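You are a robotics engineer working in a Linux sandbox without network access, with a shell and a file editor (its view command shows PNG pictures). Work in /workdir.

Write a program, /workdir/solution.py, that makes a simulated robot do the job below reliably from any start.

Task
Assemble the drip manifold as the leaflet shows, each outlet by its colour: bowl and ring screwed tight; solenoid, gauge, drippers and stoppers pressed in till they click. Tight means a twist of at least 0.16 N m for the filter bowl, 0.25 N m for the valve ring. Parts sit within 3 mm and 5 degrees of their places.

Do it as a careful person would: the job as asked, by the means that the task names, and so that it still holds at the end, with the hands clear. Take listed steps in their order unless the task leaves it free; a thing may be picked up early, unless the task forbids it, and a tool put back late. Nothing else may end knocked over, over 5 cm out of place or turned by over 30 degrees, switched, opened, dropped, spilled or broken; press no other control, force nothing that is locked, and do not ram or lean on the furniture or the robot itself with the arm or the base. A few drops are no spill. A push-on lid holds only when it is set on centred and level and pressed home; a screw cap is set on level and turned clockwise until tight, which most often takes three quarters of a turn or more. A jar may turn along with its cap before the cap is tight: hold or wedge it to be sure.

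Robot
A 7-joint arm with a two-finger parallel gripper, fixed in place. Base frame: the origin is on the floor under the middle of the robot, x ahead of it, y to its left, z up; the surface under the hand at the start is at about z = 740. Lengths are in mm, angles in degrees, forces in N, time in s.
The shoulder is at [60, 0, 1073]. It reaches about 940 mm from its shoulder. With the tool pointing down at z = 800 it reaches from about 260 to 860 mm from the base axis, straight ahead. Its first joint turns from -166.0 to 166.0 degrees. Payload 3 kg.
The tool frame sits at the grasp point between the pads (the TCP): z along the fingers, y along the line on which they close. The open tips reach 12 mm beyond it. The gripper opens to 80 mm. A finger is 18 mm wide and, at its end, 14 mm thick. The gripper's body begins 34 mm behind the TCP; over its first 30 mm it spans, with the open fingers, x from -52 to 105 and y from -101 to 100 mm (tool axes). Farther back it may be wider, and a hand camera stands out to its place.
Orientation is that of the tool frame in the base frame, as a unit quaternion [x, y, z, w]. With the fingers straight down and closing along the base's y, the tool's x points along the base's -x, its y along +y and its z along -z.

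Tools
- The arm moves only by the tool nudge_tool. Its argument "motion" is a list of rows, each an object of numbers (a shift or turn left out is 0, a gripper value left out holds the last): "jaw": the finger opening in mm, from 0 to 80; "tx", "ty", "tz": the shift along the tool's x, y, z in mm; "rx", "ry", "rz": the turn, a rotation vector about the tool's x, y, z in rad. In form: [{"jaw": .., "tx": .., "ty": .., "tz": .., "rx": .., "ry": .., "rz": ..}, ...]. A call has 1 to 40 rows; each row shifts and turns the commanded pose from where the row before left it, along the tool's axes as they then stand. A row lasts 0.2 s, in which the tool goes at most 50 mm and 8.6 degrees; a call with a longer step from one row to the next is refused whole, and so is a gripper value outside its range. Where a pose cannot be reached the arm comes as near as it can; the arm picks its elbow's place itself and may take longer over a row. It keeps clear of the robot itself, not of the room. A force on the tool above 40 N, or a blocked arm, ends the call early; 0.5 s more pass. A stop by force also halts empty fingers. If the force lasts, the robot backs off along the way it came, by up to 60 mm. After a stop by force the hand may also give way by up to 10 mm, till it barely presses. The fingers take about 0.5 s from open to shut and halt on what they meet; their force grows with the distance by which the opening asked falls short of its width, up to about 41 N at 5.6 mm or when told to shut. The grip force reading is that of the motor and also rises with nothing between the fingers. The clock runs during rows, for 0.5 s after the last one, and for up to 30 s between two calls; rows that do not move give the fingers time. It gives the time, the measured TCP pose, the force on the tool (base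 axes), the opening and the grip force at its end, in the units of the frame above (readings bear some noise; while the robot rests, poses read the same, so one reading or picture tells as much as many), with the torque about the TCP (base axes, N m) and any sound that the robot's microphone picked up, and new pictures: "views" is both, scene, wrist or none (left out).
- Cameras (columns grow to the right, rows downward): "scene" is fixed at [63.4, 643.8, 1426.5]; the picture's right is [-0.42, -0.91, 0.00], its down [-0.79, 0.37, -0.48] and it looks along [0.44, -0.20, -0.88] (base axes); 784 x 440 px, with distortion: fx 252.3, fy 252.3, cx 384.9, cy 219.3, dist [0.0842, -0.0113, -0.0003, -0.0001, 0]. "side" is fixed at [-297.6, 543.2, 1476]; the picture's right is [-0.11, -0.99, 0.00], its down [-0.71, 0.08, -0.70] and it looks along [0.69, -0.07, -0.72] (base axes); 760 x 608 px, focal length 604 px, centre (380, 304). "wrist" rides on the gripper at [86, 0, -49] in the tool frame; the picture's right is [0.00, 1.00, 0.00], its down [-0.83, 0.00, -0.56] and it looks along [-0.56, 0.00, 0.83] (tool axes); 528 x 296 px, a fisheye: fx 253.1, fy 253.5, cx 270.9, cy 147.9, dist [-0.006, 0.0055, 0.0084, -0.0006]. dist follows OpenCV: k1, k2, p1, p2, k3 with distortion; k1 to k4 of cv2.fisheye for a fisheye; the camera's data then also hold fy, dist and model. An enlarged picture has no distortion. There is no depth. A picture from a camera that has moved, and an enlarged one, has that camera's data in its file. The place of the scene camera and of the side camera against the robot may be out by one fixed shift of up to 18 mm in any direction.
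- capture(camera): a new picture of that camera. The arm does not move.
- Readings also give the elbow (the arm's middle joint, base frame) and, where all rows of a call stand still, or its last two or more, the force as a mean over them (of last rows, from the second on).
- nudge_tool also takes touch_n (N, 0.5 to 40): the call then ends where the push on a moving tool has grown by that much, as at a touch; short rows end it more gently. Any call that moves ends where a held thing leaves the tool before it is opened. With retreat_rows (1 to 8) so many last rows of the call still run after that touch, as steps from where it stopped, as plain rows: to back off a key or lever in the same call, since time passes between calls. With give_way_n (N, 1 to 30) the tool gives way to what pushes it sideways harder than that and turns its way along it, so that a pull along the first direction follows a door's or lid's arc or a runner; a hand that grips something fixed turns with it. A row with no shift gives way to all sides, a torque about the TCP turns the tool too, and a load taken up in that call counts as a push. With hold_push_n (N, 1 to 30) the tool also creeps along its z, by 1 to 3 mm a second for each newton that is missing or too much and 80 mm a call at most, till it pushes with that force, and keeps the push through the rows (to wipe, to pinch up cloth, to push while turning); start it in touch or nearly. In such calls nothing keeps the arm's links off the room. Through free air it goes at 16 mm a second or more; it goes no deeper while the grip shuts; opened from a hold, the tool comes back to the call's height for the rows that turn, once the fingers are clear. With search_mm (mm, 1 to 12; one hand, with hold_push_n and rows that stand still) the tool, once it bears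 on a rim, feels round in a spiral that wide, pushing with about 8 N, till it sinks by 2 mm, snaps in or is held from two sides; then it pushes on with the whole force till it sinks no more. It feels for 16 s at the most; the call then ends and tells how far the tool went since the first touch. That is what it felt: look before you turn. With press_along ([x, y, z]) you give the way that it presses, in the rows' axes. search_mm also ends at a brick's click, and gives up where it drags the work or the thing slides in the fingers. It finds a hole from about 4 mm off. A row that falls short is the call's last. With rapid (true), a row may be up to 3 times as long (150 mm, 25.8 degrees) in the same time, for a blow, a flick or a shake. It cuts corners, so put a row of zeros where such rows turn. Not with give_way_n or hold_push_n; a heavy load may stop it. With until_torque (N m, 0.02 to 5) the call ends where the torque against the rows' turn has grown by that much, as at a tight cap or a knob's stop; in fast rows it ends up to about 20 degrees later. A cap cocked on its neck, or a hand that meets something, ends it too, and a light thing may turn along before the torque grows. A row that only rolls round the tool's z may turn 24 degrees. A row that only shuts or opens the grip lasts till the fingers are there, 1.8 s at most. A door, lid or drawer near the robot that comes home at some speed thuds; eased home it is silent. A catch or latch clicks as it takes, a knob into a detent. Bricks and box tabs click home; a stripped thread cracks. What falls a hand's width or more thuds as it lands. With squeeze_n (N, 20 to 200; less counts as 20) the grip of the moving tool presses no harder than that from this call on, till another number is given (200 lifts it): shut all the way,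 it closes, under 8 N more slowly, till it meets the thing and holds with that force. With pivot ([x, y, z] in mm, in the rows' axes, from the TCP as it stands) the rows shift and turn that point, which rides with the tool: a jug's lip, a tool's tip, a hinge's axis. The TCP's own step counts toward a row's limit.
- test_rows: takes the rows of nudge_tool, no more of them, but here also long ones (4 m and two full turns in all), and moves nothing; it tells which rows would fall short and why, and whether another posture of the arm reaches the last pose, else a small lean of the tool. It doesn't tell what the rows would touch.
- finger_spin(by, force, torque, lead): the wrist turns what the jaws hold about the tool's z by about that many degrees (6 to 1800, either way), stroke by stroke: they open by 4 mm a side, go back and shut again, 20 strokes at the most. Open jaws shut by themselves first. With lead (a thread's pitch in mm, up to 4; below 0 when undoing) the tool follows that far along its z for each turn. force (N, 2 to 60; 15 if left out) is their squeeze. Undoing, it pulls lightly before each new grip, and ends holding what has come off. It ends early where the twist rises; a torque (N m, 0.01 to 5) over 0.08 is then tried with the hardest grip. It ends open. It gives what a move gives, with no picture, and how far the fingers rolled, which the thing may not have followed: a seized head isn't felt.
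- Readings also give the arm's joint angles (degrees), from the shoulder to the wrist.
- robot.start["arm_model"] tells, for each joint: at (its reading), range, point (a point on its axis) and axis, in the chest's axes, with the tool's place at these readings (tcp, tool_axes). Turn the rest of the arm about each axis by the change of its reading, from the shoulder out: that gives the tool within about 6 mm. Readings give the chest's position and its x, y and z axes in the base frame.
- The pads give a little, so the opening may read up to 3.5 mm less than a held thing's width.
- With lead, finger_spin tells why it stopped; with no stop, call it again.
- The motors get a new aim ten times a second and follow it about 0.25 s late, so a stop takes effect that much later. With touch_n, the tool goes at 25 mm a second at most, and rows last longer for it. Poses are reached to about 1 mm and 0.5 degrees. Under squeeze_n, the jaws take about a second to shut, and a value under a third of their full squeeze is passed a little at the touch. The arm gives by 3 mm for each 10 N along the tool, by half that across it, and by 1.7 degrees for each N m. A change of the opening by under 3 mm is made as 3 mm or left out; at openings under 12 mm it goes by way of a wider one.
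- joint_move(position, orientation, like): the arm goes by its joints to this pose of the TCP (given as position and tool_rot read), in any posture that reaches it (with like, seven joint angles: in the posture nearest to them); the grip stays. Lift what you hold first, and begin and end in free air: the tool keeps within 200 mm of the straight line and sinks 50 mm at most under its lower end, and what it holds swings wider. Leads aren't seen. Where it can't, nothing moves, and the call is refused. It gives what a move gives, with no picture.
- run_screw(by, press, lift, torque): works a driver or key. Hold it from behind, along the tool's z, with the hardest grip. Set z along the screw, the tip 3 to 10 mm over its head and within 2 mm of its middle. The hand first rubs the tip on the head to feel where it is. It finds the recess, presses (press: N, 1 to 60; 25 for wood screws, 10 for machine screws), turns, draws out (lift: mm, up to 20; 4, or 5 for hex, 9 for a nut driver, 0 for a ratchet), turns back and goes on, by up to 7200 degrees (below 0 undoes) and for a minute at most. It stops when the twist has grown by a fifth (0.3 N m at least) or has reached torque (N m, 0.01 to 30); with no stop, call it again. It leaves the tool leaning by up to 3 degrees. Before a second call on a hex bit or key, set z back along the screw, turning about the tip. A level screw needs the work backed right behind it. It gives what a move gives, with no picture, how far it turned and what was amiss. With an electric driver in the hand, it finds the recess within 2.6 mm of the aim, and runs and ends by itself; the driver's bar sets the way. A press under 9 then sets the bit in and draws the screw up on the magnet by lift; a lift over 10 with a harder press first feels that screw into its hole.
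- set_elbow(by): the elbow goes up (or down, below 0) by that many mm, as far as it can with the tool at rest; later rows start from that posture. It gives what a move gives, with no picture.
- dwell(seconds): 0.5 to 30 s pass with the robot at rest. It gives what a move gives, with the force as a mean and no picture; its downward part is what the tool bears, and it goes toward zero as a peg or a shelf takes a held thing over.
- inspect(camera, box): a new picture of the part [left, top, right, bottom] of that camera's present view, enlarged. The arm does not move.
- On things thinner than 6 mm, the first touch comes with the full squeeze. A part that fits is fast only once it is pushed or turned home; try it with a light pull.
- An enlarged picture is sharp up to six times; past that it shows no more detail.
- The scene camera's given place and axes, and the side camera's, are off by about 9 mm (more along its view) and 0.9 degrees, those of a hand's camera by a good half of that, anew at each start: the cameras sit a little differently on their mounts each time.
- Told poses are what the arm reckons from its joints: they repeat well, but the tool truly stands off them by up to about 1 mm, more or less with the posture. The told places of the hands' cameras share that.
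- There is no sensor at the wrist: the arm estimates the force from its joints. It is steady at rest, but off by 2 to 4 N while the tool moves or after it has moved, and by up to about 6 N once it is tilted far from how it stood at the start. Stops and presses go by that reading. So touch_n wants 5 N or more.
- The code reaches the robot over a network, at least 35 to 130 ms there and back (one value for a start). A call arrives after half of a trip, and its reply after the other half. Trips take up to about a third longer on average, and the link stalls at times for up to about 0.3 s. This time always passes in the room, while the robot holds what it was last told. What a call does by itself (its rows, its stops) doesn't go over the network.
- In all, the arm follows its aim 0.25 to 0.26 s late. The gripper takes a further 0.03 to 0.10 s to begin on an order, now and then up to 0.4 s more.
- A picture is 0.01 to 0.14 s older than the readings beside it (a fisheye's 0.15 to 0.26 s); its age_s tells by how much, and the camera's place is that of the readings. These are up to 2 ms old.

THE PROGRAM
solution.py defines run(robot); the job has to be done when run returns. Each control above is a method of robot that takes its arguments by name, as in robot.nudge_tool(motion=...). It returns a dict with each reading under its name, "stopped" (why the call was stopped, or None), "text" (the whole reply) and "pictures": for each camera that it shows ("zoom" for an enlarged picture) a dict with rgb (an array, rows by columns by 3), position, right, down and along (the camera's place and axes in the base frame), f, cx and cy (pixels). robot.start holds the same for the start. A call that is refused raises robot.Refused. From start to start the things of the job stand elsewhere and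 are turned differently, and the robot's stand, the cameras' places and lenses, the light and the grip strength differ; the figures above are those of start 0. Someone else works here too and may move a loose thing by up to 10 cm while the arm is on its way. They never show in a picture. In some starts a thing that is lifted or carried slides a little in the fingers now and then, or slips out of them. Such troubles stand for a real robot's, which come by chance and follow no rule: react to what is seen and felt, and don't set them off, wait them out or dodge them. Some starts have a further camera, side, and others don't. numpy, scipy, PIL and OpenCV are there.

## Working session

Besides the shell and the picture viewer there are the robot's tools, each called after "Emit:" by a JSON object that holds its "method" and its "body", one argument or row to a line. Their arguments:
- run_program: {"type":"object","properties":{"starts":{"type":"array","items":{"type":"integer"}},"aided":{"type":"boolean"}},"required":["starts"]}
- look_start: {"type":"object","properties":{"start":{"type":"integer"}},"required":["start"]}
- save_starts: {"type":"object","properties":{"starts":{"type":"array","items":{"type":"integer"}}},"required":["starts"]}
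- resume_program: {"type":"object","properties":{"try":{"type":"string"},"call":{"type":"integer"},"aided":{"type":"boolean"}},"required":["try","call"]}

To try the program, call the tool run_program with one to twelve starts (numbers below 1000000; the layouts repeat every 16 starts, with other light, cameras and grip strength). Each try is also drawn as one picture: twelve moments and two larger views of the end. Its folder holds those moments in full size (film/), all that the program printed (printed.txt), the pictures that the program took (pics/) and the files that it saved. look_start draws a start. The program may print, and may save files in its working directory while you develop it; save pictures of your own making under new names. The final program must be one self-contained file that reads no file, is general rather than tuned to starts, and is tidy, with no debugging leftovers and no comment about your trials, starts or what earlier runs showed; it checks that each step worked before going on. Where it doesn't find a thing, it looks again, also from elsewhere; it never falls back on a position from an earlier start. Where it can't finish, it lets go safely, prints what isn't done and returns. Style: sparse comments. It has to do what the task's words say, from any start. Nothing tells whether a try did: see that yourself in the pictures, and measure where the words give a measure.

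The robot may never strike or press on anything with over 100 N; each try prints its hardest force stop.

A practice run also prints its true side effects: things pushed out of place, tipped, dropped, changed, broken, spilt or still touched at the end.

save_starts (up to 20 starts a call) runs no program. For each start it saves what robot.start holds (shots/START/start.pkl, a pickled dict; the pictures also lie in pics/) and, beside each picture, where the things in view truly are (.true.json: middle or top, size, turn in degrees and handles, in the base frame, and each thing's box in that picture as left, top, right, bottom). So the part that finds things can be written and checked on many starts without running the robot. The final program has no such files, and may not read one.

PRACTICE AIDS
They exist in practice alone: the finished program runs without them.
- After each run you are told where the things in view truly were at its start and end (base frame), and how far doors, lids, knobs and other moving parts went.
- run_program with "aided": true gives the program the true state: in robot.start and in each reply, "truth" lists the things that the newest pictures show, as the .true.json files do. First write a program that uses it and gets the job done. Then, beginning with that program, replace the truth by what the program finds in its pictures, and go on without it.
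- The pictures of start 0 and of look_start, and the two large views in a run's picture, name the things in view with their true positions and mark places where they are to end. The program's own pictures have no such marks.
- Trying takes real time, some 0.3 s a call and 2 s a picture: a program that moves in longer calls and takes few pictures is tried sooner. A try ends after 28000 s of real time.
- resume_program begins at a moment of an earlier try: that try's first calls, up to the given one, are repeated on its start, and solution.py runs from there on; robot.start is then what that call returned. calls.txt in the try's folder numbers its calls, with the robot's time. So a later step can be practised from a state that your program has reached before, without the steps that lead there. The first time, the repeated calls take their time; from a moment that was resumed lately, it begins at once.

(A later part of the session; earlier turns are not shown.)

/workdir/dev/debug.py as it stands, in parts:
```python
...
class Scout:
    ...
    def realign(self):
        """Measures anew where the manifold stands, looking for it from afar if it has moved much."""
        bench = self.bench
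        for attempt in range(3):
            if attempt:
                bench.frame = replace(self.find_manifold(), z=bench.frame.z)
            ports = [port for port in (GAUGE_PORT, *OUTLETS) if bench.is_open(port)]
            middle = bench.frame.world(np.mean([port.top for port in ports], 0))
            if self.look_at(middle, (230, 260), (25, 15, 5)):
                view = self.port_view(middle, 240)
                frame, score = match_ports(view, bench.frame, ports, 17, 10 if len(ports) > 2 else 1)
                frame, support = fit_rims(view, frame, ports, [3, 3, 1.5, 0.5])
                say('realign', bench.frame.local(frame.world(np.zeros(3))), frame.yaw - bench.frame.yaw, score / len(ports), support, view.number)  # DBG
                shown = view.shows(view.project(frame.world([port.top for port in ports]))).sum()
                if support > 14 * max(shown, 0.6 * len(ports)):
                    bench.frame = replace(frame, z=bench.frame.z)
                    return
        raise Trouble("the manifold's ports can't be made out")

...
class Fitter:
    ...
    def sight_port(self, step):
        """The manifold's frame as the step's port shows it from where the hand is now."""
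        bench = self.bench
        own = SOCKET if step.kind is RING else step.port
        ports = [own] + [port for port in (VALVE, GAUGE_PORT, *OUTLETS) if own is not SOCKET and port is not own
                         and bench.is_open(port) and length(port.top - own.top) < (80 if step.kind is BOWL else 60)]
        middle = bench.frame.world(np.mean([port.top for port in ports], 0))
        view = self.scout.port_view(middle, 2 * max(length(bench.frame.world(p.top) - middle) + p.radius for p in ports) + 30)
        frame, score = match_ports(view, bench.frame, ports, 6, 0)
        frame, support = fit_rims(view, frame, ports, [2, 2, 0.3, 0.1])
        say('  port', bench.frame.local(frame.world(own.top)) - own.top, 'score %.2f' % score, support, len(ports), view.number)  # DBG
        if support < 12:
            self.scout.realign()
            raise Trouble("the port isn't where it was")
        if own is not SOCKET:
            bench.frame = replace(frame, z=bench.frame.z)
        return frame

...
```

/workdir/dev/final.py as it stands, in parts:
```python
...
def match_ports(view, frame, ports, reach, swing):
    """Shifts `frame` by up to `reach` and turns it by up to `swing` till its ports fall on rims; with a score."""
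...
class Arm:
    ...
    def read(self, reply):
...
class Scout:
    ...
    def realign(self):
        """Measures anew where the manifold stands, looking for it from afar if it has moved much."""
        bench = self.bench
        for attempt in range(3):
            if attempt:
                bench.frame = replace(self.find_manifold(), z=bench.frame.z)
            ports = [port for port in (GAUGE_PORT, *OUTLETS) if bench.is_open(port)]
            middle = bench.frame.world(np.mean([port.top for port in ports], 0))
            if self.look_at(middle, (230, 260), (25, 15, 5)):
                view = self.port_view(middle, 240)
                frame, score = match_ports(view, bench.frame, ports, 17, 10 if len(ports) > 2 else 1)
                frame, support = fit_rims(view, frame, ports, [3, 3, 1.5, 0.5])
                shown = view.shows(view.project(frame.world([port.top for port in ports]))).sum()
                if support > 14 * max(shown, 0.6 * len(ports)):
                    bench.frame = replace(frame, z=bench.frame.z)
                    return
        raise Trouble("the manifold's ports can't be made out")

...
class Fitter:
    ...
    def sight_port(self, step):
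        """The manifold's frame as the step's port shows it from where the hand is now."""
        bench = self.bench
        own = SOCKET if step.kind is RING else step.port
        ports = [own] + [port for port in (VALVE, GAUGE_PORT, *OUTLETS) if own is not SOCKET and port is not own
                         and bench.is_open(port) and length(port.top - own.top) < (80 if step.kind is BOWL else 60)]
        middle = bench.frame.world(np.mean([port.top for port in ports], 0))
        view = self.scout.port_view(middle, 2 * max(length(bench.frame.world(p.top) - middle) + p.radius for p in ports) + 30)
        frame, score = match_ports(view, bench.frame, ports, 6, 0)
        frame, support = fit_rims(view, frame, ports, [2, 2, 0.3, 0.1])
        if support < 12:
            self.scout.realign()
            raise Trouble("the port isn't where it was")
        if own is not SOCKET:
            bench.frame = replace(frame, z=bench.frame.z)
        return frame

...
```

```bash
cd /workdir/dev; cat p1_core.py p4a_manifold.py
```

```text
"""Assembles the drip manifold by its leaflet. Lengths are in mm, in the robot's base frame."""
import itertools
from contextlib import suppress
from dataclasses import dataclass, replace
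from functools import cached_property

import cv2
import numpy as np
from scipy.ndimage import map_coordinates
from scipy.optimize import least_squares
from scipy.spatial import ConvexHull, cKDTree
from scipy.spatial.transform import Rotation

TABLE = 740.0
UP = np.array([0.0, 0.0, 1.0])
HOVER, FLOOR_GAP = 60.0, 1.8
LEAD, THREAD = 2.4, 1080
GIVE = np.array([0.23, 0.23, 0.38])


class Trouble(Exception):
    """A step went wrong in a way that another try may mend."""


class Refusal(Trouble):
    """The robot won't make a move."""


class Hopeless(Exception):
    """The job can't be finished."""


# ---------------------------------------------------------------- geometry

def unit(v):
    v = np.asarray(v, float)
    return v / (np.linalg.norm(v, axis=-1, keepdims=True) + 1e-12)


def length(v):
    return float(np.linalg.norm(v))


def turn(vector):
    return Rotation.from_rotvec(vector).as_matrix()


def turn_vector(matrix):
    return Rotation.from_matrix(matrix).as_rotvec()


def angle_between(a, b):
    return float(np.degrees(np.arccos(np.clip(unit(a) @ unit(b), -1, 1))))


def heading(degrees):
    return np.array([np.cos(np.radians(degrees)), np.sin(np.radians(degrees)), 0.0])


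def bearing(v):
    return float(np.degrees(np.arctan2(v[1], v[0])))


def wrap(degrees):
    return (degrees + 180) % 360 - 180


def attitude(yaw, pitch=0.0, roll=0.0):
    """Fingers down with the camera towards `yaw`; a positive pitch raises the camera."""
    x = heading(yaw)
    level = np.column_stack([x, np.cross(-UP, x), -UP])
    return level @ turn([np.radians(roll), 0, 0]) @ turn([0, np.radians(pitch), 0])


def across(axis):
    first = unit(np.cross(axis, UP if abs(axis[2]) < 0.9 else [1.0, 0, 0]))
    return first, np.cross(axis, first)


def circle(count):
    a = np.linspace(0, 2 * np.pi, count, endpoint=False)
    return np.column_stack([np.cos(a), np.sin(a), np.zeros(count)])


def grid(xs, ys, z, spacing):
    steps = [np.linspace(a, b, int((b - a) / spacing) + 2) for a, b in (xs, ys)]
    return np.dstack([*np.meshgrid(*steps), np.full((len(steps[1]), len(steps[0])), z)]).reshape(-1, 3)


@dataclass
class Frame:
    """Place and heading of something that stands on the bench."""
    x: float
    y: float
    yaw: float
    z: float = TABLE

    @property
    def axes(self):
        return np.column_stack([heading(self.yaw), heading(self.yaw + 90), UP])

    def world(self, points):
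        return np.asarray(points, float) @ self.axes.T + [self.x, self.y, self.z]

    def local(self, points):
        return (np.asarray(points, float) - [self.x, self.y, self.z]) @ self.axes

    def nudged(self, change, pivot=np.zeros(3)):
        """Shifted along its own axes and turned about its own point `pivot`: `change` is x, y, yaw and maybe z."""
        dx, dy, yaw, dz = (*change, 0)[:4]
        x, y, z = self.world(pivot + [dx, dy, dz]) - Frame(0, 0, self.yaw + yaw, 0).world(pivot)
        return Frame(x, y, self.yaw + yaw, z)


class View:
    """A picture with its camera; `mount` corrects the camera's told place and axes."""

    def __init__(self, picture, mount=None, gain=1.0):
        self.picture = picture
        self.image = np.asarray(picture["rgb"], np.float32) * np.float32(gain)
        self.height, self.width = self.image.shape[:2]
        self.focal = np.array([picture["f"], picture.get("fy", picture["f"])], float)
        self.centre = np.array([picture["cx"], picture["cy"]], float)
        self.model = picture.get("model")
        self.dist = np.array(picture.get("dist", np.zeros(5)), float)
        self.hidden = np.zeros((self.height, self.width), np.uint8)
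        self.remount(np.zeros(6) if mount is None else mount)

    def remount(self, mount):
        axes = np.column_stack([self.picture[k] for k in ("right", "down", "along")])
        self.eye = np.asarray(self.picture["position"], float) + axes @ mount[:3]
        self.axes = axes @ turn(np.radians(mount[3:]))
        return self

    def project(self, points):
        c = (np.asarray(points, float) - self.eye) @ self.axes
        k = self.dist
        if self.model == "fisheye":
            r = np.hypot(c[..., 0], c[..., 1]) + 1e-9
            t = np.arctan2(r, c[..., 2])
            scale = t * np.polyval([k[3], k[2], k[1], k[0], 1], t * t) / r
        else:
            scale = 1 / np.maximum(c[..., 2], 1e-3)
        return c[..., :2] * scale[..., None] * self.focal + self.centre

    def rays(self, pixels):
        n = (np.atleast_2d(pixels) - self.centre) / self.focal
        if self.model == "fisheye":
            n = cv2.fisheye.undistortPoints(n[:, None], np.eye(3), self.dist)[:, 0]
        return unit(np.column_stack([n, np.ones(len(n))]) @ self.axes.T)

    def on_level(self, pixels, z):
        d = self.rays(pixels)
        return self.eye + d * ((z - self.eye[2]) / np.minimum(d[:, 2], -1e-3))[:, None]

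    def shows(self, pixels, border=0):
        inside = np.all((pixels >= border) & (pixels <= [self.width - border, self.height - border]), axis=-1)
        column, line = np.moveaxis(np.clip(pixels, 0, [self.width - 1, self.height - 1]).astype(int), -1, 0)
        return inside & (self.hidden[line, column] == 0)

    def scale(self, point):
        """Pixels to a millimetre at that point."""
        stretch = 1 if self.model == "fisheye" else max(0.2, unit(point - self.eye) @ self.axes[:, 2]) ** -1.5
        return stretch * self.focal[0] / length(point - self.eye)

    def sight(self, point):
        """How well the view shows a thing there: less from afar, and less at a slant."""
        return 250 / length(point - self.eye) * unit(self.eye - point)[2] ** 2

    @cached_property
    def colours(self):
        """How much each pixel of the white-balanced view looks like each colour of the parts."""
        image = blur(self.image, 0.6) + 3
        light = image.mean(2)
        red, blue = np.log(image[..., 0] / image[..., 1]), np.log(image[..., 2] / image[..., 1])
        wood = ((np.abs(red - 0.19) < 0.09) & (np.abs(blue + 0.25) < 0.11) & (light > 45)).astype(np.float32)
        shade = np.ones_like(light)
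        for _ in range(2):
            wood *= shade > 0.68
            small = cv2.resize(np.dstack([wood * light, wood]), None, fx=0.125, fy=0.125, interpolation=cv2.INTER_AREA)
            sums = blur(small, 5) + 0.05 * small.mean((0, 1)) + [1e-2, 1e-4]
            shade = light / cv2.resize(sums[..., 0] / sums[..., 1], light.shape[::-1])
        maps = {"red": ramp(red, 0.38, 0.62) * ramp(blue, -0.7, -0.45),
                "green": ramp(red, 0.05, -0.25) * ramp(blue, -0.05, -0.2),
                "blue": ramp(blue, 0.0, 0.3) * ramp(blue - red, 0.1, 0.4),
                "yellow": ramp(blue, -0.48, -0.75) * ramp(red, 0.75, 0.55) * ramp(red, -0.1, 0.05) * ramp(shade, 0.12, 0.2)}
        dull = 1 - np.maximum.reduce(list(maps.values()))
        cool = ramp(red - blue, 0.34, 0.2)
        maps["black"] = dull * ramp(shade - 0.22 * cool, 0.52, 0.4)
        maps["grey"] = dull * cool * ramp(shade, 0.35, 0.52)
        maps["white"] = dull * cool * ramp(shade, 0.6, 0.9)
        matter = np.maximum.reduce(list(maps.values()))
        steel = np.maximum(maps["grey"], maps["black"] * cool)
        return maps | {"matter": matter, "steel": steel, "hole": 1 - maps["white"], "wood": wood, "shade": shade}

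    def hide(self, pieces, pose):
        """Marks the pixels that these convex pieces of the hand cover."""
        for piece in pieces:
            padded = piece + 1.2 * np.sign(piece - piece.mean(0))
            fill(self.hidden, self.project(pose.position + padded @ pose.rot.T), 1)

    def cover(self, part, margin):
        """Marks the pixels that a part covers."""
        pixels = self.project(part.rings(part.kind.profile + [margin, 0], 20))
        for i in range(len(pixels) - 1):
            fill(self.hidden, pixels[i:i + 2], 1)

    def warp(self, image, places):
        """What `image` shows at a grid of places."""
        return cv2.remap(image.astype(np.float32), self.project(places).astype(np.float32) - 0.5, None, cv2.INTER_LINEAR)

    def sample(self, image, pixels):
        at = [pixels[..., 1] - 0.5, pixels[..., 0] - 0.5]
        if image.ndim == 2:
            return map_coordinates(image, at, order=1, mode="nearest")
        return np.stack([map_coordinates(image[..., c], at, order=1, mode="nearest") for c in range(3)], -1)


def ramp(value, low, high):
    return np.clip((value - low) / (high - low), 0, 1)


def fill(canvas, pixels, value):
    hull = cv2.convexHull(np.round((np.clip(pixels.reshape(-1, 2), -4e3, 4e3) - 0.5) * 8).astype(np.int32))
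    cv2.fillConvexPoly(canvas, hull, value, cv2.LINE_8, 3)


def blur(image, sigma):
    return cv2.GaussianBlur(image, (0, 0), sigma)


def peak(profiles, offsets):
    """Place and height of each row's maximum, and whether it lies inside the row."""
    rows = np.arange(len(profiles))
    k = profiles.argmax(1)
    inner = (k > 0) & (k < len(offsets) - 1)
    k = np.clip(k, 1, len(offsets) - 2)
    a, b, c = (profiles[rows, k + d] for d in (-1, 0, 1))
    fine = np.clip(0.5 * (a - c) / np.minimum(a - 2 * b + c, -1e-9), -1, 1)
    return offsets[k] + fine * (offsets[1] - offsets[0]), b, inner


# ---------------------------------------------------------------- seeing the manifold

def warmth(image):
    return np.log((image[..., 0] + 4) / (image[..., 2] + 4))


def square(count, cell):
    steps = np.arange(-count, count + 1) * cell
    return np.dstack([*np.meshgrid(steps, steps), np.zeros((len(steps),) * 2)])


def spot_manifold(view):
    """A rough frame of the manifold from its grey shape on the brown board, and a score."""
    warm = warmth(blur(view.image, 0.7))
    wood = np.percentile(warm[warm > np.median(warm)], 40)
    grey = np.clip((wood - 0.15 - warm) / 0.2, 0, 1) * (view.image.mean(2) > 60)
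    cell = 5.0
    places = view.on_level(view.centre, TABLE + 52)[0] + square(160, cell)
    plan = view.warp(grey * (1 - view.hidden), places)
    best = (-1, None)
    for yaw in range(0, 360, 3):
        u, v, _ = np.moveaxis(square(44, cell) @ Frame(0, 0, yaw).axes - [110, 0, 0], 2, 0)
        block = np.maximum(np.abs(u) - 80, np.abs(v) - 36)
        pipe = np.minimum.reduce([np.maximum(np.abs(u + 180) - 100, np.abs(v) - 12),
                                  np.hypot(u - VALVE.top[0], v) - 30, np.hypot(u - FILTER.top[0], v) - 22])
        edge = np.minimum(block, pipe)
        regions = [(block < 0, 0.5), (pipe < 0, 0.5), ((edge > 6) & (edge < 30), -1)]
        kernel = sum(weight * region / region.sum() for region, weight in regions)
        score = cv2.filter2D(plan, -1, kernel.astype(np.float32), borderType=cv2.BORDER_CONSTANT)
        at = np.unravel_index(score.argmax(), score.shape)
        if score[at] > best[0]:
            best = (float(score[at]), Frame(*(places[at] + 110 * heading(yaw))[:2], yaw))
    return best[1], best[0]


def rim_response(view, light, frame, port, count, cell):
    """How much there is of a rim with a dark inside, at each shift of the port by up to `count` cells."""
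    pad = int((port.radius + 3) / cell)
    places = frame.world(port.top - 0.5 * UP + square(count + pad, cell))
    seen = view.warp(1 - view.hidden, places) > 0.9
    seen = cv2.erode(seen.astype(np.uint8), np.ones((5, 5), np.uint8))
    slope = np.array(np.gradient(blur(view.warp(light, places), max(0.6, 0.45 / cell)))[::-1]) / cell
    slope *= seen / (np.linalg.norm(slope, axis=0) + 0.06)
    offsets = square(pad, cell)
    ring = np.exp(-((np.linalg.norm(offsets, axis=2) - port.radius - 0.5) / max(0.7, cell)) ** 2)
    kernels = np.moveaxis(unit(offsets), 2, 0) * ring / ring.sum()
    return sum(cv2.filter2D(s, -1, k.astype(np.float32)) for s, k in zip(slope, kernels))[pad:-pad, pad:-pad]


def match_ports(view, frame, ports, reach, swing):
    """Shifts `frame` by up to `reach` and turns it by up to `swing` till its ports fall on rims; with a score."""
    light = np.log(view.image.mean(2) + 10)
    cell = 0.5 if reach < 25 else 1.0
    middle = np.mean([port.top for port in ports], 0)
    levers = np.array([port.top - middle for port in ports]) * [1, 1, 0]
    count = int(reach / cell)
    spare = int(np.abs(levers).max() * np.radians(swing) / cell) + 2
    responses = [rim_response(view, light, frame, port, count + spare, cell) for port in ports]
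    best = (-np.inf, None)
    for yaw in sorted(np.linspace(-swing, swing, 2 * spare - 3), key=abs):
        moves = np.round((levers @ Frame(0, 0, yaw).axes.T - levers) / cell).astype(int) + spare
        score = sum(r[j:j + 2 * count + 1, i:i + 2 * count + 1] for r, (i, j, _) in zip(responses, moves))
        j, i = np.unravel_index(score.argmax(), score.shape)
        if score[j, i] - 0.01 * abs(yaw) > best[0]:
            best = (score[j, i] - 0.01 * abs(yaw), [(i - count) * cell, (j - count) * cell, yaw])
    return frame.nudged(best[1], middle), best[0]


def match_outlets(view, frame, reach, swing):
    """The outlets' frame in a view whose camera may stand nearer or farther than it is told to."""
    for heights, limits in ((np.arange(-21, 22, 3.5), (reach, swing)), (np.arange(-2.4, 2.5, 1.2), (3, 1.5))):
        tries = [match_ports(view, frame.nudged([0, 0, 0, dz]), OUTLETS, *limits) for dz in heights]
        frame = max(tries, key=lambda found: found[1])[0]
    return fit_rims(view, frame, OUTLETS, [3, 3, 3, 30])


def rim_edges(view, frame, ports, reach):
    """Finds both edges of the ports' chamfers within `reach` mm: own points, pixels and directions."""
    rim = circle(32)
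    local = np.vstack([port.top - lip * UP + (port.radius + 1 - lip) * rim for port in ports for lip in (0, 1)])
    outward = np.tile(rim, (2 * len(ports), 1))
    pixels = view.project(frame.world(local))
    normal = unit(view.project(frame.world(local + 0.1 * np.cross(UP, outward))) - pixels)[:, ::-1] * [1, -1]
    normal *= np.sign(np.sum((view.project(frame.world(local + 0.1 * outward)) - pixels) * normal, 1))[:, None]
    span = max(1.5, reach * view.scale(frame.world(local.mean(0))))
    offsets = np.linspace(-span, span, int(4 * span) + 1)
    profiles = view.sample(blur(view.image.mean(2), 0.8), pixels[:, None] + offsets[:, None] * normal[:, None])
    offset, strength, inner = peak(np.gradient(profiles, offsets, axis=1), offsets)
    facing = (unit(view.eye - frame.world(local)) @ frame.axes * (UP - outward)).sum(1) > 0.15
    good = inner & facing & (strength > 0.022 * profiles.mean(1)) & view.shows(pixels, span)
    return local[good], (pixels + offset[:, None] * normal)[good], normal[good]


def rim_misfit(view, frame, edges):
    local, pixels, normal = edges
    return np.sum((view.project(frame.world(local)) - pixels) * normal, 1)


def fit_rims(view, frame, ports, spread):
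    """Refines `frame`, which may be off by `spread` (x, y, yaw, z), and counts the rim points that bear it out."""
    middle = np.mean([port.top for port in ports], 0)
    scale = view.scale(frame.world(middle))
    x = np.zeros(4)
    for reach in (0.7, 0.45, 0.45):
        edges = rim_edges(view, frame.nudged(x, middle), ports, reach)
        if len(edges[0]) < 10:
            return frame, 0
        fit = least_squares(lambda d: np.r_[rim_misfit(view, frame.nudged(d, middle), edges) / scale, 0.3 * d / spread],
                            x, loss="soft_l1", f_scale=0.1)
        x = fit.x
    return frame.nudged(x, middle), int(np.sum(np.abs(fit.fun[:-4]) < 0.15))


def fit_mount(views, frame):
    """Fits the hand camera's seat and the manifold's frame to several views of the outlets."""
    found = [(view, *match_outlets(view, frame, 25, 4)) for view in views]
    edges = [(view, rim_edges(view, own, OUTLETS, 0.45)) for view, own, support in found if support > 120]
    if len(edges) < 3:
        raise Trouble("the outlets can't be made out")

    def misfit(x):
        sags = x[10:].reshape(-1, 3)
        rims = [rim_misfit(view.remount(x[4:10]), frame.nudged(x[:4] + [a, b, 0, c]), seen) / view.scale(frame.world(UP))
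                for (view, seen), (a, b, c) in zip(edges, sags)]
        return np.concatenate(rims + [0.3 * x[3:] / np.r_[0.6, 5, 5, 5, 0.6, 0.6, 0.6, [0.35] * sags.size]])

    x = least_squares(misfit, np.zeros(10 + 3 * len(edges))).x
    fit = least_squares(misfit, x, loss="soft_l1", f_scale=0.3)
    if np.median(np.abs(fit.fun)) > 0.15:
        raise Trouble("the views of the outlets disagree")
    return frame.nudged(fit.x[:4]), fit.x[4:10]
```

```bash
cd /workdir/dev; cat p4b_parts.py p4c_bench.py p4d_track.py p5_arm.py | grep -v "^$" | head -520; cat mk.sh
```

```text
# ---------------------------------------------------------------- seeing the parts
def paint(view, part, shape, corner=(0, 0), zoom=1.0):
    """The part's picture as band numbers counted from 1, with the colours of these numbers."""
    kind = part.kind
    pixels = (view.project(part.rings(kind.profile, 20)) - corner) * zoom
    heights = kind.profile[:, 1]
    eye = (view.eye - part.foot) @ part.axis
    canvas = np.zeros(shape, np.uint8)
    for i in sorted(np.flatnonzero(np.diff(heights) > 0), key=lambda i: -abs(heights[i:i + 2].mean() - eye)):
        fill(canvas, pixels[i:i + 2], int(i) + 1)
    colours = [None] + kind.colours
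    for radius, height, colour, side in kind.marks:
        if side * (eye - height) > 0:
            fill(canvas, (view.project(part.rings(np.array([[radius, height]]), 20)) - corner) * zoom, len(colours))
            colours.append(colour)
    return canvas, colours
class Patch:
    """A cut-out of a view's colour maps round a part of some kind, to compare with painted parts."""
    def __init__(self, view, kind, point, cells=56):
        self.view = view
        radius = np.hypot(kind.radius, kind.height / 2) * 1.35 + 4
        middle = view.project(point)
        rim = view.project(point + radius * circle(8)[:, :2] @ np.array(across(unit(point - view.eye))))
        half = np.abs(rim - middle).max()
        self.corner, self.zoom, self.shape = middle - half, cells / (2 * half), (cells, cells)
        steps = (np.arange(cells) + 0.5) / self.zoom
        self.pixels = (self.corner + np.dstack(np.meshgrid(steps, steps))).astype(np.float32)
        self.seen = self.cut(1 - view.hidden) > 0.5
        self.maps = {name: self.cut(view.colours[name]) * self.seen for name in kind.palette | {"white", "hole"}}
        if kind is SPRING:
            self.maps["grey"] = cv2.morphologyEx(self.maps["grey"], cv2.MORPH_CLOSE, np.ones((5, 5)))
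        self.own = np.maximum.reduce([self.maps[name] for name in kind.palette])
    def cut(self, image):
        return cv2.remap(image.astype(np.float32), self.pixels - 0.5, None, cv2.INTER_LINEAR)
    def paint(self, part):
        return paint(self.view, part, self.shape, self.corner, self.zoom)
    def visible(self, part):
        body = self.paint(part)[0] > 0
        return (body & self.seen).sum() / max(1, body.sum())
    def setting(self, part):
        """The share of the part's surroundings that is bare bench."""
        body = (self.paint(part)[0] > 0).astype(np.uint8)
        halo = (cv2.dilate(body, np.ones((15, 15))) > cv2.dilate(body, np.ones((5, 5)))) & self.seen
        return 1 - self.cut(self.view.colours["matter"])[halo].sum() / (halo.sum() + 1)
    def agreement(self, part):
        """Overlap of the painted part with its colours, from 0 to 1."""
        canvas, colours = self.paint(part)
        body = canvas > 0
        hits, sizes = {}, {}
        for number in np.unique(canvas[body]):
            name = colours[number]
            if name in self.maps:
                band = (canvas == number) & self.seen
                hits[name] = hits.get(name, 0) + self.maps[name][band].sum()
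                sizes[name] = sizes.get(name, 0) + band.sum()
        if "steel" in hits:  # it looks like the bench wherever it mirrors it
            sizes["steel"] = hits["steel"] + 0.15 * (sizes["steel"] - hits["steel"])
        size = sum(sizes.values())
        if size < 12:
            return 0.0
        halo = cv2.dilate(body.astype(np.uint8), np.ones((11, 11), np.uint8)).astype(bool) & ~body
        weakest = min(hits[c] / sizes[c] for c in sizes if sizes[c] > 0.1 * size)
        hidden = 1 - (body & self.seen).sum() / body.sum()
        return float(sum(hits.values()) / (size + self.own[halo].sum()) * min(1, 0.4 + weakest) * (1 - 0.3 * hidden))
def recognise(view, pixel, kind, floor):
    """The resting poses of `kind` that explain the spot at `pixel` best."""
    found = []
    for tilt in kind.rests:
        level = Part.resting(kind, np.zeros(2), tilt, 0, floor).middle[2]
        middle = view.on_level(pixel, level)[0]
        patch = Patch(view, kind, middle)
        def scored(x):
            part = Part.resting(kind, x[:2], tilt, x[2], floor)
            part.score = patch.agreement(part) * (1 - 0.05 * kind.rests.index(tilt))
            return part
        def centred(yaw):
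            at = middle
            for _ in range(1 if patch.seen.all() else 3):
                canvas, colours = patch.paint(Part.resting(kind, at, tilt, yaw, floor))
                shown = np.isin(canvas, [n for n, c in enumerate(colours) if c in patch.maps]) & patch.seen
                if shown.any():
                    at = at + middle - view.on_level(patch.pixels[shown].mean(0), level)[0]
            return np.r_[at[:2], yaw]
        standing = tilt in (0, 180)
        starts = [(x, scored(x)) for x in map(centred, [0] if standing else range(0, 360, 24))]
        moves = np.kron(np.diag([1, 1, 4])[:2 if standing else 3], [[1], [-1]])
        for x, part in sorted(starts, key=lambda start: -start[1].score)[:3]:
            for step in (2.0, 2.0, 1.0, 1.0, 0.5):
                if part.score > 0.3:
                    for move in moves * step:
                        other = scored(x + move)
                        if other.score > part.score:
                            x, part = x + move, other
            if not any(angle_between(part.facing(other.axis).axis, other.axis) < 12 for other in found):
                found.append(part)
    ranked = sorted(found, key=lambda part: -part.score)
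    return [part for part in ranked if part in ranked[:2] or part is found[0]]
def spots(view, kind):
    """Middles of the patches of colour that are about as large as `kind`."""
    mask = (np.maximum.reduce([view.colours[c] for c in kind.palette]) > 0.45) & (view.hidden == 0)
    gap = max(1, int(view.scale(view.on_level([view.width / 2, view.height / 2], TABLE)[0])))
    mask = cv2.morphologyEx(mask.astype(np.uint8), cv2.MORPH_CLOSE, np.ones((2 * gap + 1,) * 2, np.uint8))
    small, large = sorted([np.pi * kind.radius ** 2, 1.4 * kind.radius * kind.height])
    found = []
    for outline in cv2.findContours(mask, cv2.RETR_EXTERNAL, cv2.CHAIN_APPROX_NONE)[0]:
        m = cv2.moments(outline)
        if m["m00"] > 8:
            pixel = np.array([m["m10"], m["m01"]]) / m["m00"] + 0.5
            area = (m["m00"] + len(outline) / 2) / view.scale(view.on_level(pixel, TABLE + 15)[0]) ** 2
            if (0.2 if kind is GAUGE else 0.45) * small < area < 2.6 * large:
                found.append(pixel)
    return found
def contour(view, part):
    """Points on the part's visible outline, with outward directions and the colour inside."""
    kind = part.kind
    eye = view.eye - part.foot
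    level = eye @ part.axis
    away = length(eye - level * part.axis)
    front = unit(eye - level * part.axis) if away > 1e-6 else across(part.axis)[0]
    plane = np.array([front, np.cross(part.axis, front)])
    closed = np.vstack([[0, 0], kind.profile, [0, kind.height]])
    normals = unit(np.diff(closed, axis=0)[:, ::-1] * [1, -1])
    colours = [None] + kind.colours[:-1] + [None]
    points, outs, inside, outer = [], [], [], []
    def add(r, h, radial, out, colour, on_outline=True):
        points.append(part.foot + np.reshape(h, (-1, 1)) * part.axis + np.reshape(r, (-1, 1)) * radial)
        outs.append(np.broadcast_to(out, points[-1].shape))
        inside.extend([colour] * len(points[-1]))
        outer.extend([on_outline] * len(points[-1]))
    def rim(r, h, radial, hint, colour, on_outline=True):
        ray = part.foot + h * part.axis + r * radial - view.eye
        out = unit(np.cross(ray, np.cross(part.axis, radial)))
        out *= np.sign(np.sum(out * (hint[0] * radial + hint[1] * part.axis), 1))[:, None]
        add(r, h, radial, out, colour, on_outline)
    for i, (nr, nh) in enumerate(normals):
        (r0, h0), (r1, h1) = closed[i:i + 2]
        cosine = (r0 - nh * (level - h0) / nr) / max(away, 1e-6) if abs(nr) > 1e-6 else 2
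        count = int((h1 - h0) / 1.0)
        if abs(cosine) < 1 and count:
            t = (np.arange(count) + 0.5) / count
            for side in (1, -1):
                radial = np.array([cosine, side * np.sqrt(1 - cosine ** 2)]) @ plane
                add(r0 + t * (r1 - r0), h0 + t * (h1 - h0), radial, nr * radial + nh * part.axis, colours[i])
        if i:
            around = circle(max(8, int(2 * np.pi * r0)))[:, :2]
            facing = [n[0] * (away * around[:, 0] - r0) + n[1] * (level - h0) for n in normals[i - 1:i + 1]]
            edge = around[facing[0] * facing[1] < 0]
            colour = colours[i] if h1 > h0 else colours[i - 1]
            rim(r0, h0, edge @ plane, normals[i - 1] + normals[i], colour)
    for r, h, colour, side in kind.marks:
        if colour and side * (level - h) > 0.35 * away:
            around = circle(int(2 * np.pi * r))[:, :2]
            rim(r, h, around @ plane, (1, 0), colour, False)
    points, outs, inside, outer = np.vstack(points), np.vstack(outs), np.array(inside), np.array(outer)
    pixels = view.project(points)
    normal = unit(view.project(points + 0.05 * outs) - pixels)
    body = paint(view, part, view.hidden.shape)[0] > 0
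    covered = view.sample(body.astype(np.float32), pixels + (1.5 + 0.35 * view.scale(part.middle)) * normal) > 0.3
    good = view.shows(pixels, 4) & ~(outer & covered)
    return points[good], pixels[good], normal[good], inside[good]
def edge_offsets(view, pixels, normal, inside, span, coarse):
    """How far the picture's edges lie outside the model's, in pixels, and which of them count."""
    offsets = np.arange(-span, span + 0.01, 1.0 if coarse else 0.5)
    if coarse:
        width = max(2, int(span / 2))
        longer = np.arange(-width, len(offsets) + width) - span
        steps = np.zeros((len(pixels), len(offsets)))
        kernel = np.r_[np.linspace(0.3, 1, width), 0, -np.linspace(1, 0.3, width)] / (0.65 * width)
        for name in set(inside):
            own = inside == name
            profiles = view.sample(view.colours[name], pixels[own, None] + longer[:, None] * normal[own, None])
            steps[own] = np.lib.stride_tricks.sliding_window_view(profiles, len(kernel), axis=1) @ kernel
        offset, strength, inner = peak(steps, offsets)
        return offset, inner & (strength > 0.25)
    profiles = view.sample(np.sqrt(blur(view.image, 0.9) + 2), pixels[:, None] + offsets[:, None] * normal[:, None])
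    change = np.gradient(profiles, axis=1)
    tint = change - profiles * (change.sum(2) / profiles.sum(2))[..., None]
    offset, strength, inner = peak(np.linalg.norm(change, axis=2) + 2 * np.linalg.norm(tint, axis=2), offsets)
    return offset, inner & (strength > 0.07)
def fit_part(view, part, basis, spread, pivot, reach=3.0):
    """Fits a pose to the edges. `spread` is how far it may be off: along, and in degrees round, `basis`.
    The result's score is the share of its outline that lies on an edge.
    """
    x = np.zeros(6)
    spread = np.array(spread, float) * np.repeat([1, np.pi / 180], 3)
    scale = view.scale(part.middle)
    fitted = part
    stages = [(reach, True), (reach, True), (max(1.2, reach / 2), True), (1.0, True), (0.6, False), (0.45, False)]
    for span, coarse in stages:
        points, pixels, normal, inside = contour(view, fitted)
        if len(points) < 12:
            return Part(part.kind, part.foot, part.axis)
        offset, good = edge_offsets(view, pixels, normal, inside, max(2.0, span * scale), coarse)
        slope = np.stack([np.sum((view.project(points + 0.1 * b) - pixels) * normal, 1) / 0.1 for b in np.eye(3)], 1)
        jac = np.hstack([slope @ basis, np.cross(points - pivot - basis @ x[:3], slope) @ basis])[good] / scale
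        misfit, step = offset[good] / scale, np.zeros(6)
        for soft in np.geomspace(span, span / 4, 6):
            weight = 1 / (1 + ((misfit - jac @ step) / soft) ** 2) / (1.0 if coarse else 0.3)
            step = np.linalg.solve(jac.T * weight @ jac + np.diag(spread ** -2), jac.T * weight @ misfit - x / spread ** 2)
        x += step
        fitted = part.moved(basis @ x[:3], turn(basis @ x[3:]), pivot)
    fitted.score = float(np.sum(np.abs(misfit - jac @ step) < 0.3) / len(points))
    return fitted
def measured(view, part):
    """A recognised part, fitted to its edges; its score weighs both its colours and its outline."""
    along = heading(bearing(part.axis))
    standing = abs(part.axis[2]) > 0.99
    spread = [3, 3, 0.3, 0.7, 0.7, 0.1] if standing else [3, 3, 0.3, 0.1, 1.5, 8]
    fitted = fit_part(view, part, np.column_stack([along, np.cross(UP, along), UP]), spread, part.middle, 2.0)
    patch = Patch(view, part.kind, fitted.middle)
    rest = int(np.abs(np.array(part.kind.rests) - part.tilt).argmin())
    visible = patch.visible(fitted)
    fitted.score = 0.55 * patch.agreement(fitted) + 0.45 * fitted.score - 0.03 * rest
    fitted.score *= ramp(patch.setting(fitted), 0.3, 0.75) * ramp(visible, 0.3, 0.8)
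    fitted.sight = view.sight(fitted.middle) * visible ** 3
    if part.kind is BOWL and standing:
        top = view.project(fitted.middle + BOWL.height / 2 * UP + square(4, 2.5))
        hollow = np.percentile(view.sample(view.colours["shade"], top), 20) < 0.16
        fitted.score += 0.1 * hollow if hollow == (part.axis[2] < 0) else -0.25
    return fitted.facing(UP - unit(fitted.middle * [1, 1, 0]) / 2)
# ---------------------------------------------------------------- seeing the leaflet and the racks
SHEET_LEAN = np.radians(30)
PLAN_DOTS = np.array([(160.8, 46.3) + 0.367 * outlet.top[:2] for outlet in OUTLETS])
def sheet(places):
    """From the leaflet's own coordinates (along and up the sheet) to its frame under the lower edge."""
    u, v = np.moveaxis(np.asarray(places, float)[..., :2], -1, 0)
    return np.stack([u, v * np.sin(SHEET_LEAN), 4 + v * np.cos(SHEET_LEAN)], -1)
def spot_leaflet(view, front):
    """The leaflet's frame, looked for behind the frame `front`, and a score."""
    warm = warmth(blur(view.image, 0.7))
    wood = np.percentile(warm[warm > np.median(warm)], 40)
    paper = ramp(wood - warm, 0.15, 0.3) * ramp(view.image.mean(2) / np.median(view.image), 0.45, 0.7)
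    sides = [(side * 210, v, side, 0) for side in (-1, 1) for v in range(10, 200, 15)]
    border = np.array(sides + [(u, 0, 0, -1) for u in range(-200, 201, 16)])
    def scores(changes, gap):
        frames = [front.nudged(change) for change in changes]
        rims = sheet([border[:, :2] - gap * border[:, 2:], border[:, :2] + gap * border[:, 2:]])
        pixels = view.project([frame.world(rims) for frame in frames])
        inner, outer = np.moveaxis(view.sample(blur(paper, max(0.5, gap / 6)), pixels), 1, 0)
        return ((inner - outer) * view.shows(pixels).all(1)).mean(1)
    best = np.zeros(3)
    for spans, count, gap in (((300, 150, 24), (31, 19, 9), 22), ((24, 18, 6), (9, 9, 9), 8), ((6, 5, 1.5), (7, 7, 7), 3)):
        changes = best + list(itertools.product(*[np.linspace(-s, s, n) for s, n in zip(spans, count)]))
        found = scores(changes, gap)
        best = changes[found.argmax()]
    return front.nudged(best), float(found.max())
def read_plan(view, leaflet):
    """The colour of each outlet in the leaflet's picture from above, or None if it can't be read."""
    image = blur(view.image, view.scale(leaflet.world(sheet(PLAN_DOTS[0]))) * 0.6) + 3
    shifts = square(12, 0.5).reshape(-1, 1, 1, 3)[..., :2]
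    dots, around = (view.sample(image, view.project(leaflet.world(sheet(PLAN_DOTS[:, None] + shifts + r * circle(8)[:, :2]))))
                    for r in (1.7, 5.2))
    contrast = np.log(dots.mean(2) / np.median(around, 2))
    contrast = contrast[contrast.mean((1, 2)).argmin()]
    if contrast.mean(1).max() > -0.25:
        return None
    tint = contrast - contrast.mean(1, keepdims=True)
    colours = [("red", "green", "blue")[t.argmax()] if t.max() > 0.13 else "black" for t in tint]
    return colours if all(colours.count(colour) == 2 for colour in FITTINGS) else None
def spot_racks(view):
    """Points on top of the wooden racks, which are told by their rows of holes."""
    dark = ((view.colours["shade"] < 0.66) & (view.hidden == 0)).astype(np.uint8)
    _, _, stats, middles = cv2.connectedComponentsWithStats(dark)
    holes = []
    for area, hole in zip(stats[1:, cv2.CC_STAT_AREA], view.on_level(middles[1:] + 0.5, TABLE + 18) if len(stats) > 1 else []):
        rim = view.project(hole + 12 * circle(12))
        if (view.sight(hole) > 0.25 and 18 < area / view.scale(hole) ** 2 < 170 and view.shows(rim, 2).all()
                and (view.sample(view.colours["wood"] * view.colours["shade"], rim) > 0.8).all()):
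            holes.append(hole)
    tops = [np.zeros((0, 3))]
    for a, b in itertools.combinations(holes, 2):
        for pitch, rim in ((42, 23), (58, 31)):
            if abs(length(b - a) - pitch) < 2.5:
                tops.append(Frame(*a[:2], bearing(b - a)).world(grid((-rim, pitch + rim), (-rim, rim), 18, 9)))
    return np.vstack(tops)
# ---------------------------------------------------------------- seeing a part slide in the fingers
def edge_field(view):
    """Thin edges, each as the cosine and sine of twice its direction and zero elsewhere, and their strength."""
    down, right = np.gradient(np.sqrt(blur(view.image, 1.4) + 2), axis=(0, 1))
    strength = np.sqrt((right ** 2 + down ** 2).sum(2))
    angle = np.arctan2(2 * (right * down).sum(2), (right ** 2 - down ** 2).sum(2))
    pixels = np.dstack(np.meshgrid(np.arange(view.width), np.arange(view.height))) + 0.5
    normal = np.dstack([np.cos(angle / 2), np.sin(angle / 2)])
    beside = [view.sample(strength, pixels + reach * normal) for reach in (1, -1, 3, -3)]
    sharp = (strength >= np.maximum(*beside[:2])) & (strength > 1.3 * np.minimum(*beside[2:]))
    strength *= sharp * (cv2.dilate(view.hidden, np.ones((5, 5))) == 0) / max(np.percentile(strength, 25), 0.015)
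    return (np.dstack([np.cos(angle), np.sin(angle)]) * ramp(strength, 3, 6)[..., None]).astype(np.float32), strength
def lattice(steps, counts):
    return np.array(list(itertools.product(*[np.arange(-n, n + 1) * step for step, n in zip(steps, counts)])))
class Imprint:
    """The edges that a held part shows, as points of the part in the tool frame."""
    def __init__(self, view, pose, held):
        self.held = held
        part, (field, strength) = pose.carry(held), edge_field(view)
        body = cv2.dilate(paint(view, part, view.hidden.shape)[0], np.ones((13, 13))) > 0
        lines, columns = np.nonzero(body & (strength > 4.5))
        chance = np.minimum(strength[lines, columns], 20) ** 2
        chosen = np.argsort(np.random.default_rng(0).exponential(1 / chance))[:400]
        lines, columns = lines[chosen], columns[chosen]
        depths = length(part.middle - view.eye) + np.arange(-45, 45, 0.3)
        points = view.eye + view.rays(np.column_stack([columns, lines]) + 0.5)[:, None] * depths[:, None]
        clearance = np.maximum(part.clearance(points), 0)
        on_part = clearance.min(1) < 0.7
        self.points = (points[np.arange(len(points)), clearance.argmin(1)][on_part] - pose.position) @ pose.rot
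        self.directions = field[lines, columns][on_part]
    def follow(self, view, pose):
        """The part as it now sits in the hand; as it sat, unless the edges show clearly that it has slid."""
        field, middle = edge_field(view)[0], self.held.middle
        basis = np.array([self.held.axis, np.cross([0, 1, 0], self.held.axis)])
        def best_of(changes, sigma, count=400):
            smooth = blur(field, sigma) * sigma * 2.5
            swung = np.einsum("nij,pj->npi", turn(np.radians(changes[:, 2:]) * [0, 1, 0]), self.points[:count] - middle)
            pixels = view.project(pose.position + (swung + middle + (changes[:, :2] @ basis)[:, None]) @ pose.rot.T)
            found = cv2.remap(smooth, pixels.astype(np.float32) - 0.5, None, cv2.INTER_LINEAR)
            scores = (found * self.directions[:count]).sum(2).mean(1) - np.abs(changes) @ [0.004, 0.015, 0.005]
            return changes[scores.argmax()], float(scores.max())
        def refined(change):
            for shrink, sigma in ((2, 2.0), (4, 1.3), (8, 1.3)):
                change, score = best_of(change + lattice(np.array([0.5, 1.5, 2]) / shrink, (3, 3, 3)), sigma)
            return change, score
        if len(self.points) < 30:
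            return self.held
        unmoved = best_of(lattice((0.15, 0.15, 0.3), (3, 2, 1)), 1.3)[1]
        rough = best_of(lattice((0.5, 1.5, 2), (24, 5, 10)), 2.8, 200)[0]
        change, score = max(refined(np.zeros(3)), refined(rough), key=lambda found: found[1])
        say('  track', change, 'score %.2f/%.2f n%d' % (score, unmoved, len(self.points)), view.number)  # DBG
        if score < unmoved + 0.1:
            return self.held
        return self.held.moved(change[:2] @ basis, turn([0, np.radians(change[2]), 0]), middle)
# ---------------------------------------------------------------- moving the arm
@dataclass
class Pose:
    position: np.ndarray
    rot: np.ndarray
    cost: float = 0.0
    joints: np.ndarray = None
    def raised(self, height):
        return Pose(self.position + height * UP, self.rot, self.cost, self.joints)
    def carry(self, part):
        """From the tool frame to the base frame."""
        return part.moved(self.position, self.rot)
    def relative(self, part):
        return part.moved(-self.position, self.rot.T, self.position)
def row(shift=(0, 0, 0), spin=(0, 0, 0)):
    return dict(zip(("tx", "ty", "tz", "rx", "ry", "rz"), map(float, (*shift, *spin))))
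class Arm:
    def __init__(self, robot):
        self.robot = robot
        self.kinematics = Kinematics(robot.start)
        self.mount, self.gain = np.zeros(6), np.ones(3)
        self.held = None
        self.clicks = 0
        self.read(robot.start)
        self.lens = dict(robot.start["pictures"]["wrist"])
        camera = View(self.lens)
        self.eye, self.eye_axes = (camera.eye - self.position) @ self.rot, self.rot.T @ camera.axes
    def read(self, reply):
        self.reply = reply
        self.position = np.array(reply["position"], float)
        self.rot = Rotation.from_quat(reply["tool_rot"]).as_matrix()
        self.joints = np.radians(reply["joint angles"])
        self.force = np.array(reply.get("mean force", reply["contact_force"]), float)
        self.opening = reply["gripper_width"]
        self.clicks += bool(reply.get("heard")) and any(word in str(reply["heard"]) for word in ("snap", "click"))
        return reply["stopped"]
    @property
    def pose(self):
        return Pose(self.position, self.rot, joints=self.joints)
    def call(self, control, **arguments):
        try:
            return self.read(getattr(self.robot, control)(**arguments))
        except self.robot.Refused as refusal:
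            raise Refusal(f"the robot refused a move: {refusal}") from None
    def nudge(self, rows, **options):
        """Runs the rows and tells why they were stopped, if they were."""
        for first in range(0, len(rows), 40):
            stopped = self.call("nudge_tool", motion=rows[first:first + 40], **options)
            if stopped:
                return stopped
        return None
    def line(self, pose, step=40.0, rest=0, **options):
        shift, spin = pose.position - self.position, turn_vector(self.rot.T @ pose.rot)
        count = int(max(length(shift) / step, np.degrees(length(spin)) / 7.5)) + 1
        rows = [row(shift @ self.rot @ turn(spin * i / count) / count, spin / count) for i in range(count)]
        return self.nudge(rows + [row()] * rest, **options)
    def glide(self, pose, step=40.0, rest=0, **options):
        stopped = self.line(pose, step, rest, **options)
        if stopped or length(self.position - pose.position) > 8:
            raise Trouble(f"the hand didn't get there: {stopped}")
    def descend(self, pose):
        """Comes straight down in shrinking steps, each of which corrects the one before."""
        for height, step in ((18, 35), (6, 12), (0, 6)):
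            if self.position[2] > pose.position[2] + height + 1:
                self.glide(pose.raised(height), step, touch_n=16)
        for _ in range(2):
            if length(self.position - pose.position) > 0.6:
                self.glide(pose)
    def swing(self, pose):
        stopped = self.call("joint_move", position=pose.position.tolist(), like=np.degrees(pose.joints).tolist(),
                            orientation=Rotation.from_matrix(pose.rot).as_quat().tolist())
        if stopped or length(self.position - pose.position) > 8:
            raise Trouble(f"the arm didn't get there: {stopped}")
    def weigh(self, shift=np.zeros(3)):
        """Makes a small step and gives the force at rest after it."""
        stopped = self.nudge([row(shift @ self.rot), row(), row()])
        if stopped:
            raise Trouble(f"a small step was stopped: {stopped}")
        return self.force
    def jaws(self, opening, **options):
        self.nudge([{"jaw": float(np.clip(opening, 0, 80))}], **options)
    def camera(self, pose):
        """The hand camera as it would stand at that pose, with no fresh picture."""
        right, down, along = (pose.rot @ self.eye_axes).T
        place = {"position": pose.position + pose.rot @ self.eye, "right": right, "down": down, "along": along}
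        return View(self.lens | place, self.mount)
    def picture(self, point=None, size=None):
        """A view from the hand: all of it, or `size` mm round `point`."""
        if point is None:
            picture = self.robot.capture(camera="wrist")["pictures"]["wrist"]
        else:
            camera = self.camera(self.pose)
            limit = np.array([camera.width, camera.height])
            half = np.clip(size / 2 * camera.scale(point), 44, camera.height / 2 - 2)
            middle = np.clip(camera.project(point), half + 1, limit - half - 1)
            box = np.round([*(middle - half), *(middle + half)]).astype(int).tolist()
            picture = self.robot.inspect(camera="wrist", box=box)["pictures"]["zoom"]
        view = View(picture, self.mount, self.gain)
        view.hide(fingers(self.opening), self.pose)
        return view
cd /workdir/dev
P="p1_core.py p2a_model.py p2b_parts.py p3_arm.py p4a_manifold.py p4b_parts.py p4c_bench.py p4d_track.py p5_arm.py p6_plan.py p6b_grasp.py p7_look.py p8_job.py"
cat $P > lib.py; printf '\ndef say(*a): pass\n' >> lib.py
cat $P | grep -v '# DBG$' > final.py
cat $P dbg.py > debug.py
```

```bash
cd /workdir/dev; python3 - <<'E'
s=open('p8_job.py').read()
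s=s.replace("frame, score = match_ports(view, bench.frame, ports, 6, 0)","frame = match_ports(view, bench.frame, ports, 6, 0)[0]").replace(" 'score %.2f' % score, support, len(ports)"," support, len(ports)")
open('p8_job.py','w').write(s)
s=open('p7_look.py').read()
s=s.replace("frame, score = match_ports(view, bench.frame, ports, 17, 10 if len(ports) > 2 else 1)","frame = match_ports(view, bench.frame, ports, 17, 10 if len(ports) > 2 else 1)[0]").replace(" score / len(ports), support,"," support,")
open('p7_look.py','w').write(s)
E
sh mk.sh; cp debug.py ../solution.py; awk 'length>120{print FILENAME":"FNR": "length}' final.py | wc -l; awk 'length>125{print FNR": "$0}' final.py
```

```text
22
930:     dots, around = (view.sample(image, view.project(leaflet.world(sheet(PLAN_DOTS[:, None] + shifts + r * circle(8)[:, :2]))))
946:     for area, hole in zip(stats[1:, cv2.CC_STAT_AREA], view.on_level(middles[1:] + 0.5, TABLE + 18) if len(stats) > 1 else []):
1265:             if part.score > 0.5 + 0.12 * bool(parts) and (body & explained).sum() < 0.25 * min(body.sum(), explained.sum() + 1):
1508:         costs = (np.linalg.norm((spots - arm.position)[:, :2], axis=1) / 200 + ((np.linalg.norm(out, axis=1) - 500) / 150) ** 2
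1598:             if self.look_at(middle, distance + np.array([0, 30, 60]), (pitch, pitch - 8), self.front + spin + swing * np.array([1, 0.8])):
1662:             if self.look_at(np.array([*point[:2], TABLE]), (300, 340), (30, 20, 10, 0), self.front + side + np.arange(-60, 61, 30)):
1758:             if hand(self.grasp.opening, arm.held).gap(pose.position, pose.rot, near(self.bench.obstacles(), pose.position)) > 3:
1782:         view = self.scout.port_view(middle, 2 * max(length(bench.frame.world(p.top) - middle) + p.radius for p in ports) + 30)
1857:         runs = [[angle for angle, _ in run] for clear, run in itertools.groupby(zip(angles, free), key=lambda a: a[1]) if clear]
1960:         grasps = (grasp for pitch in working_pitches(part, step) for grasp in self.planner.working_grasps(part, pitch, obstacles))
```

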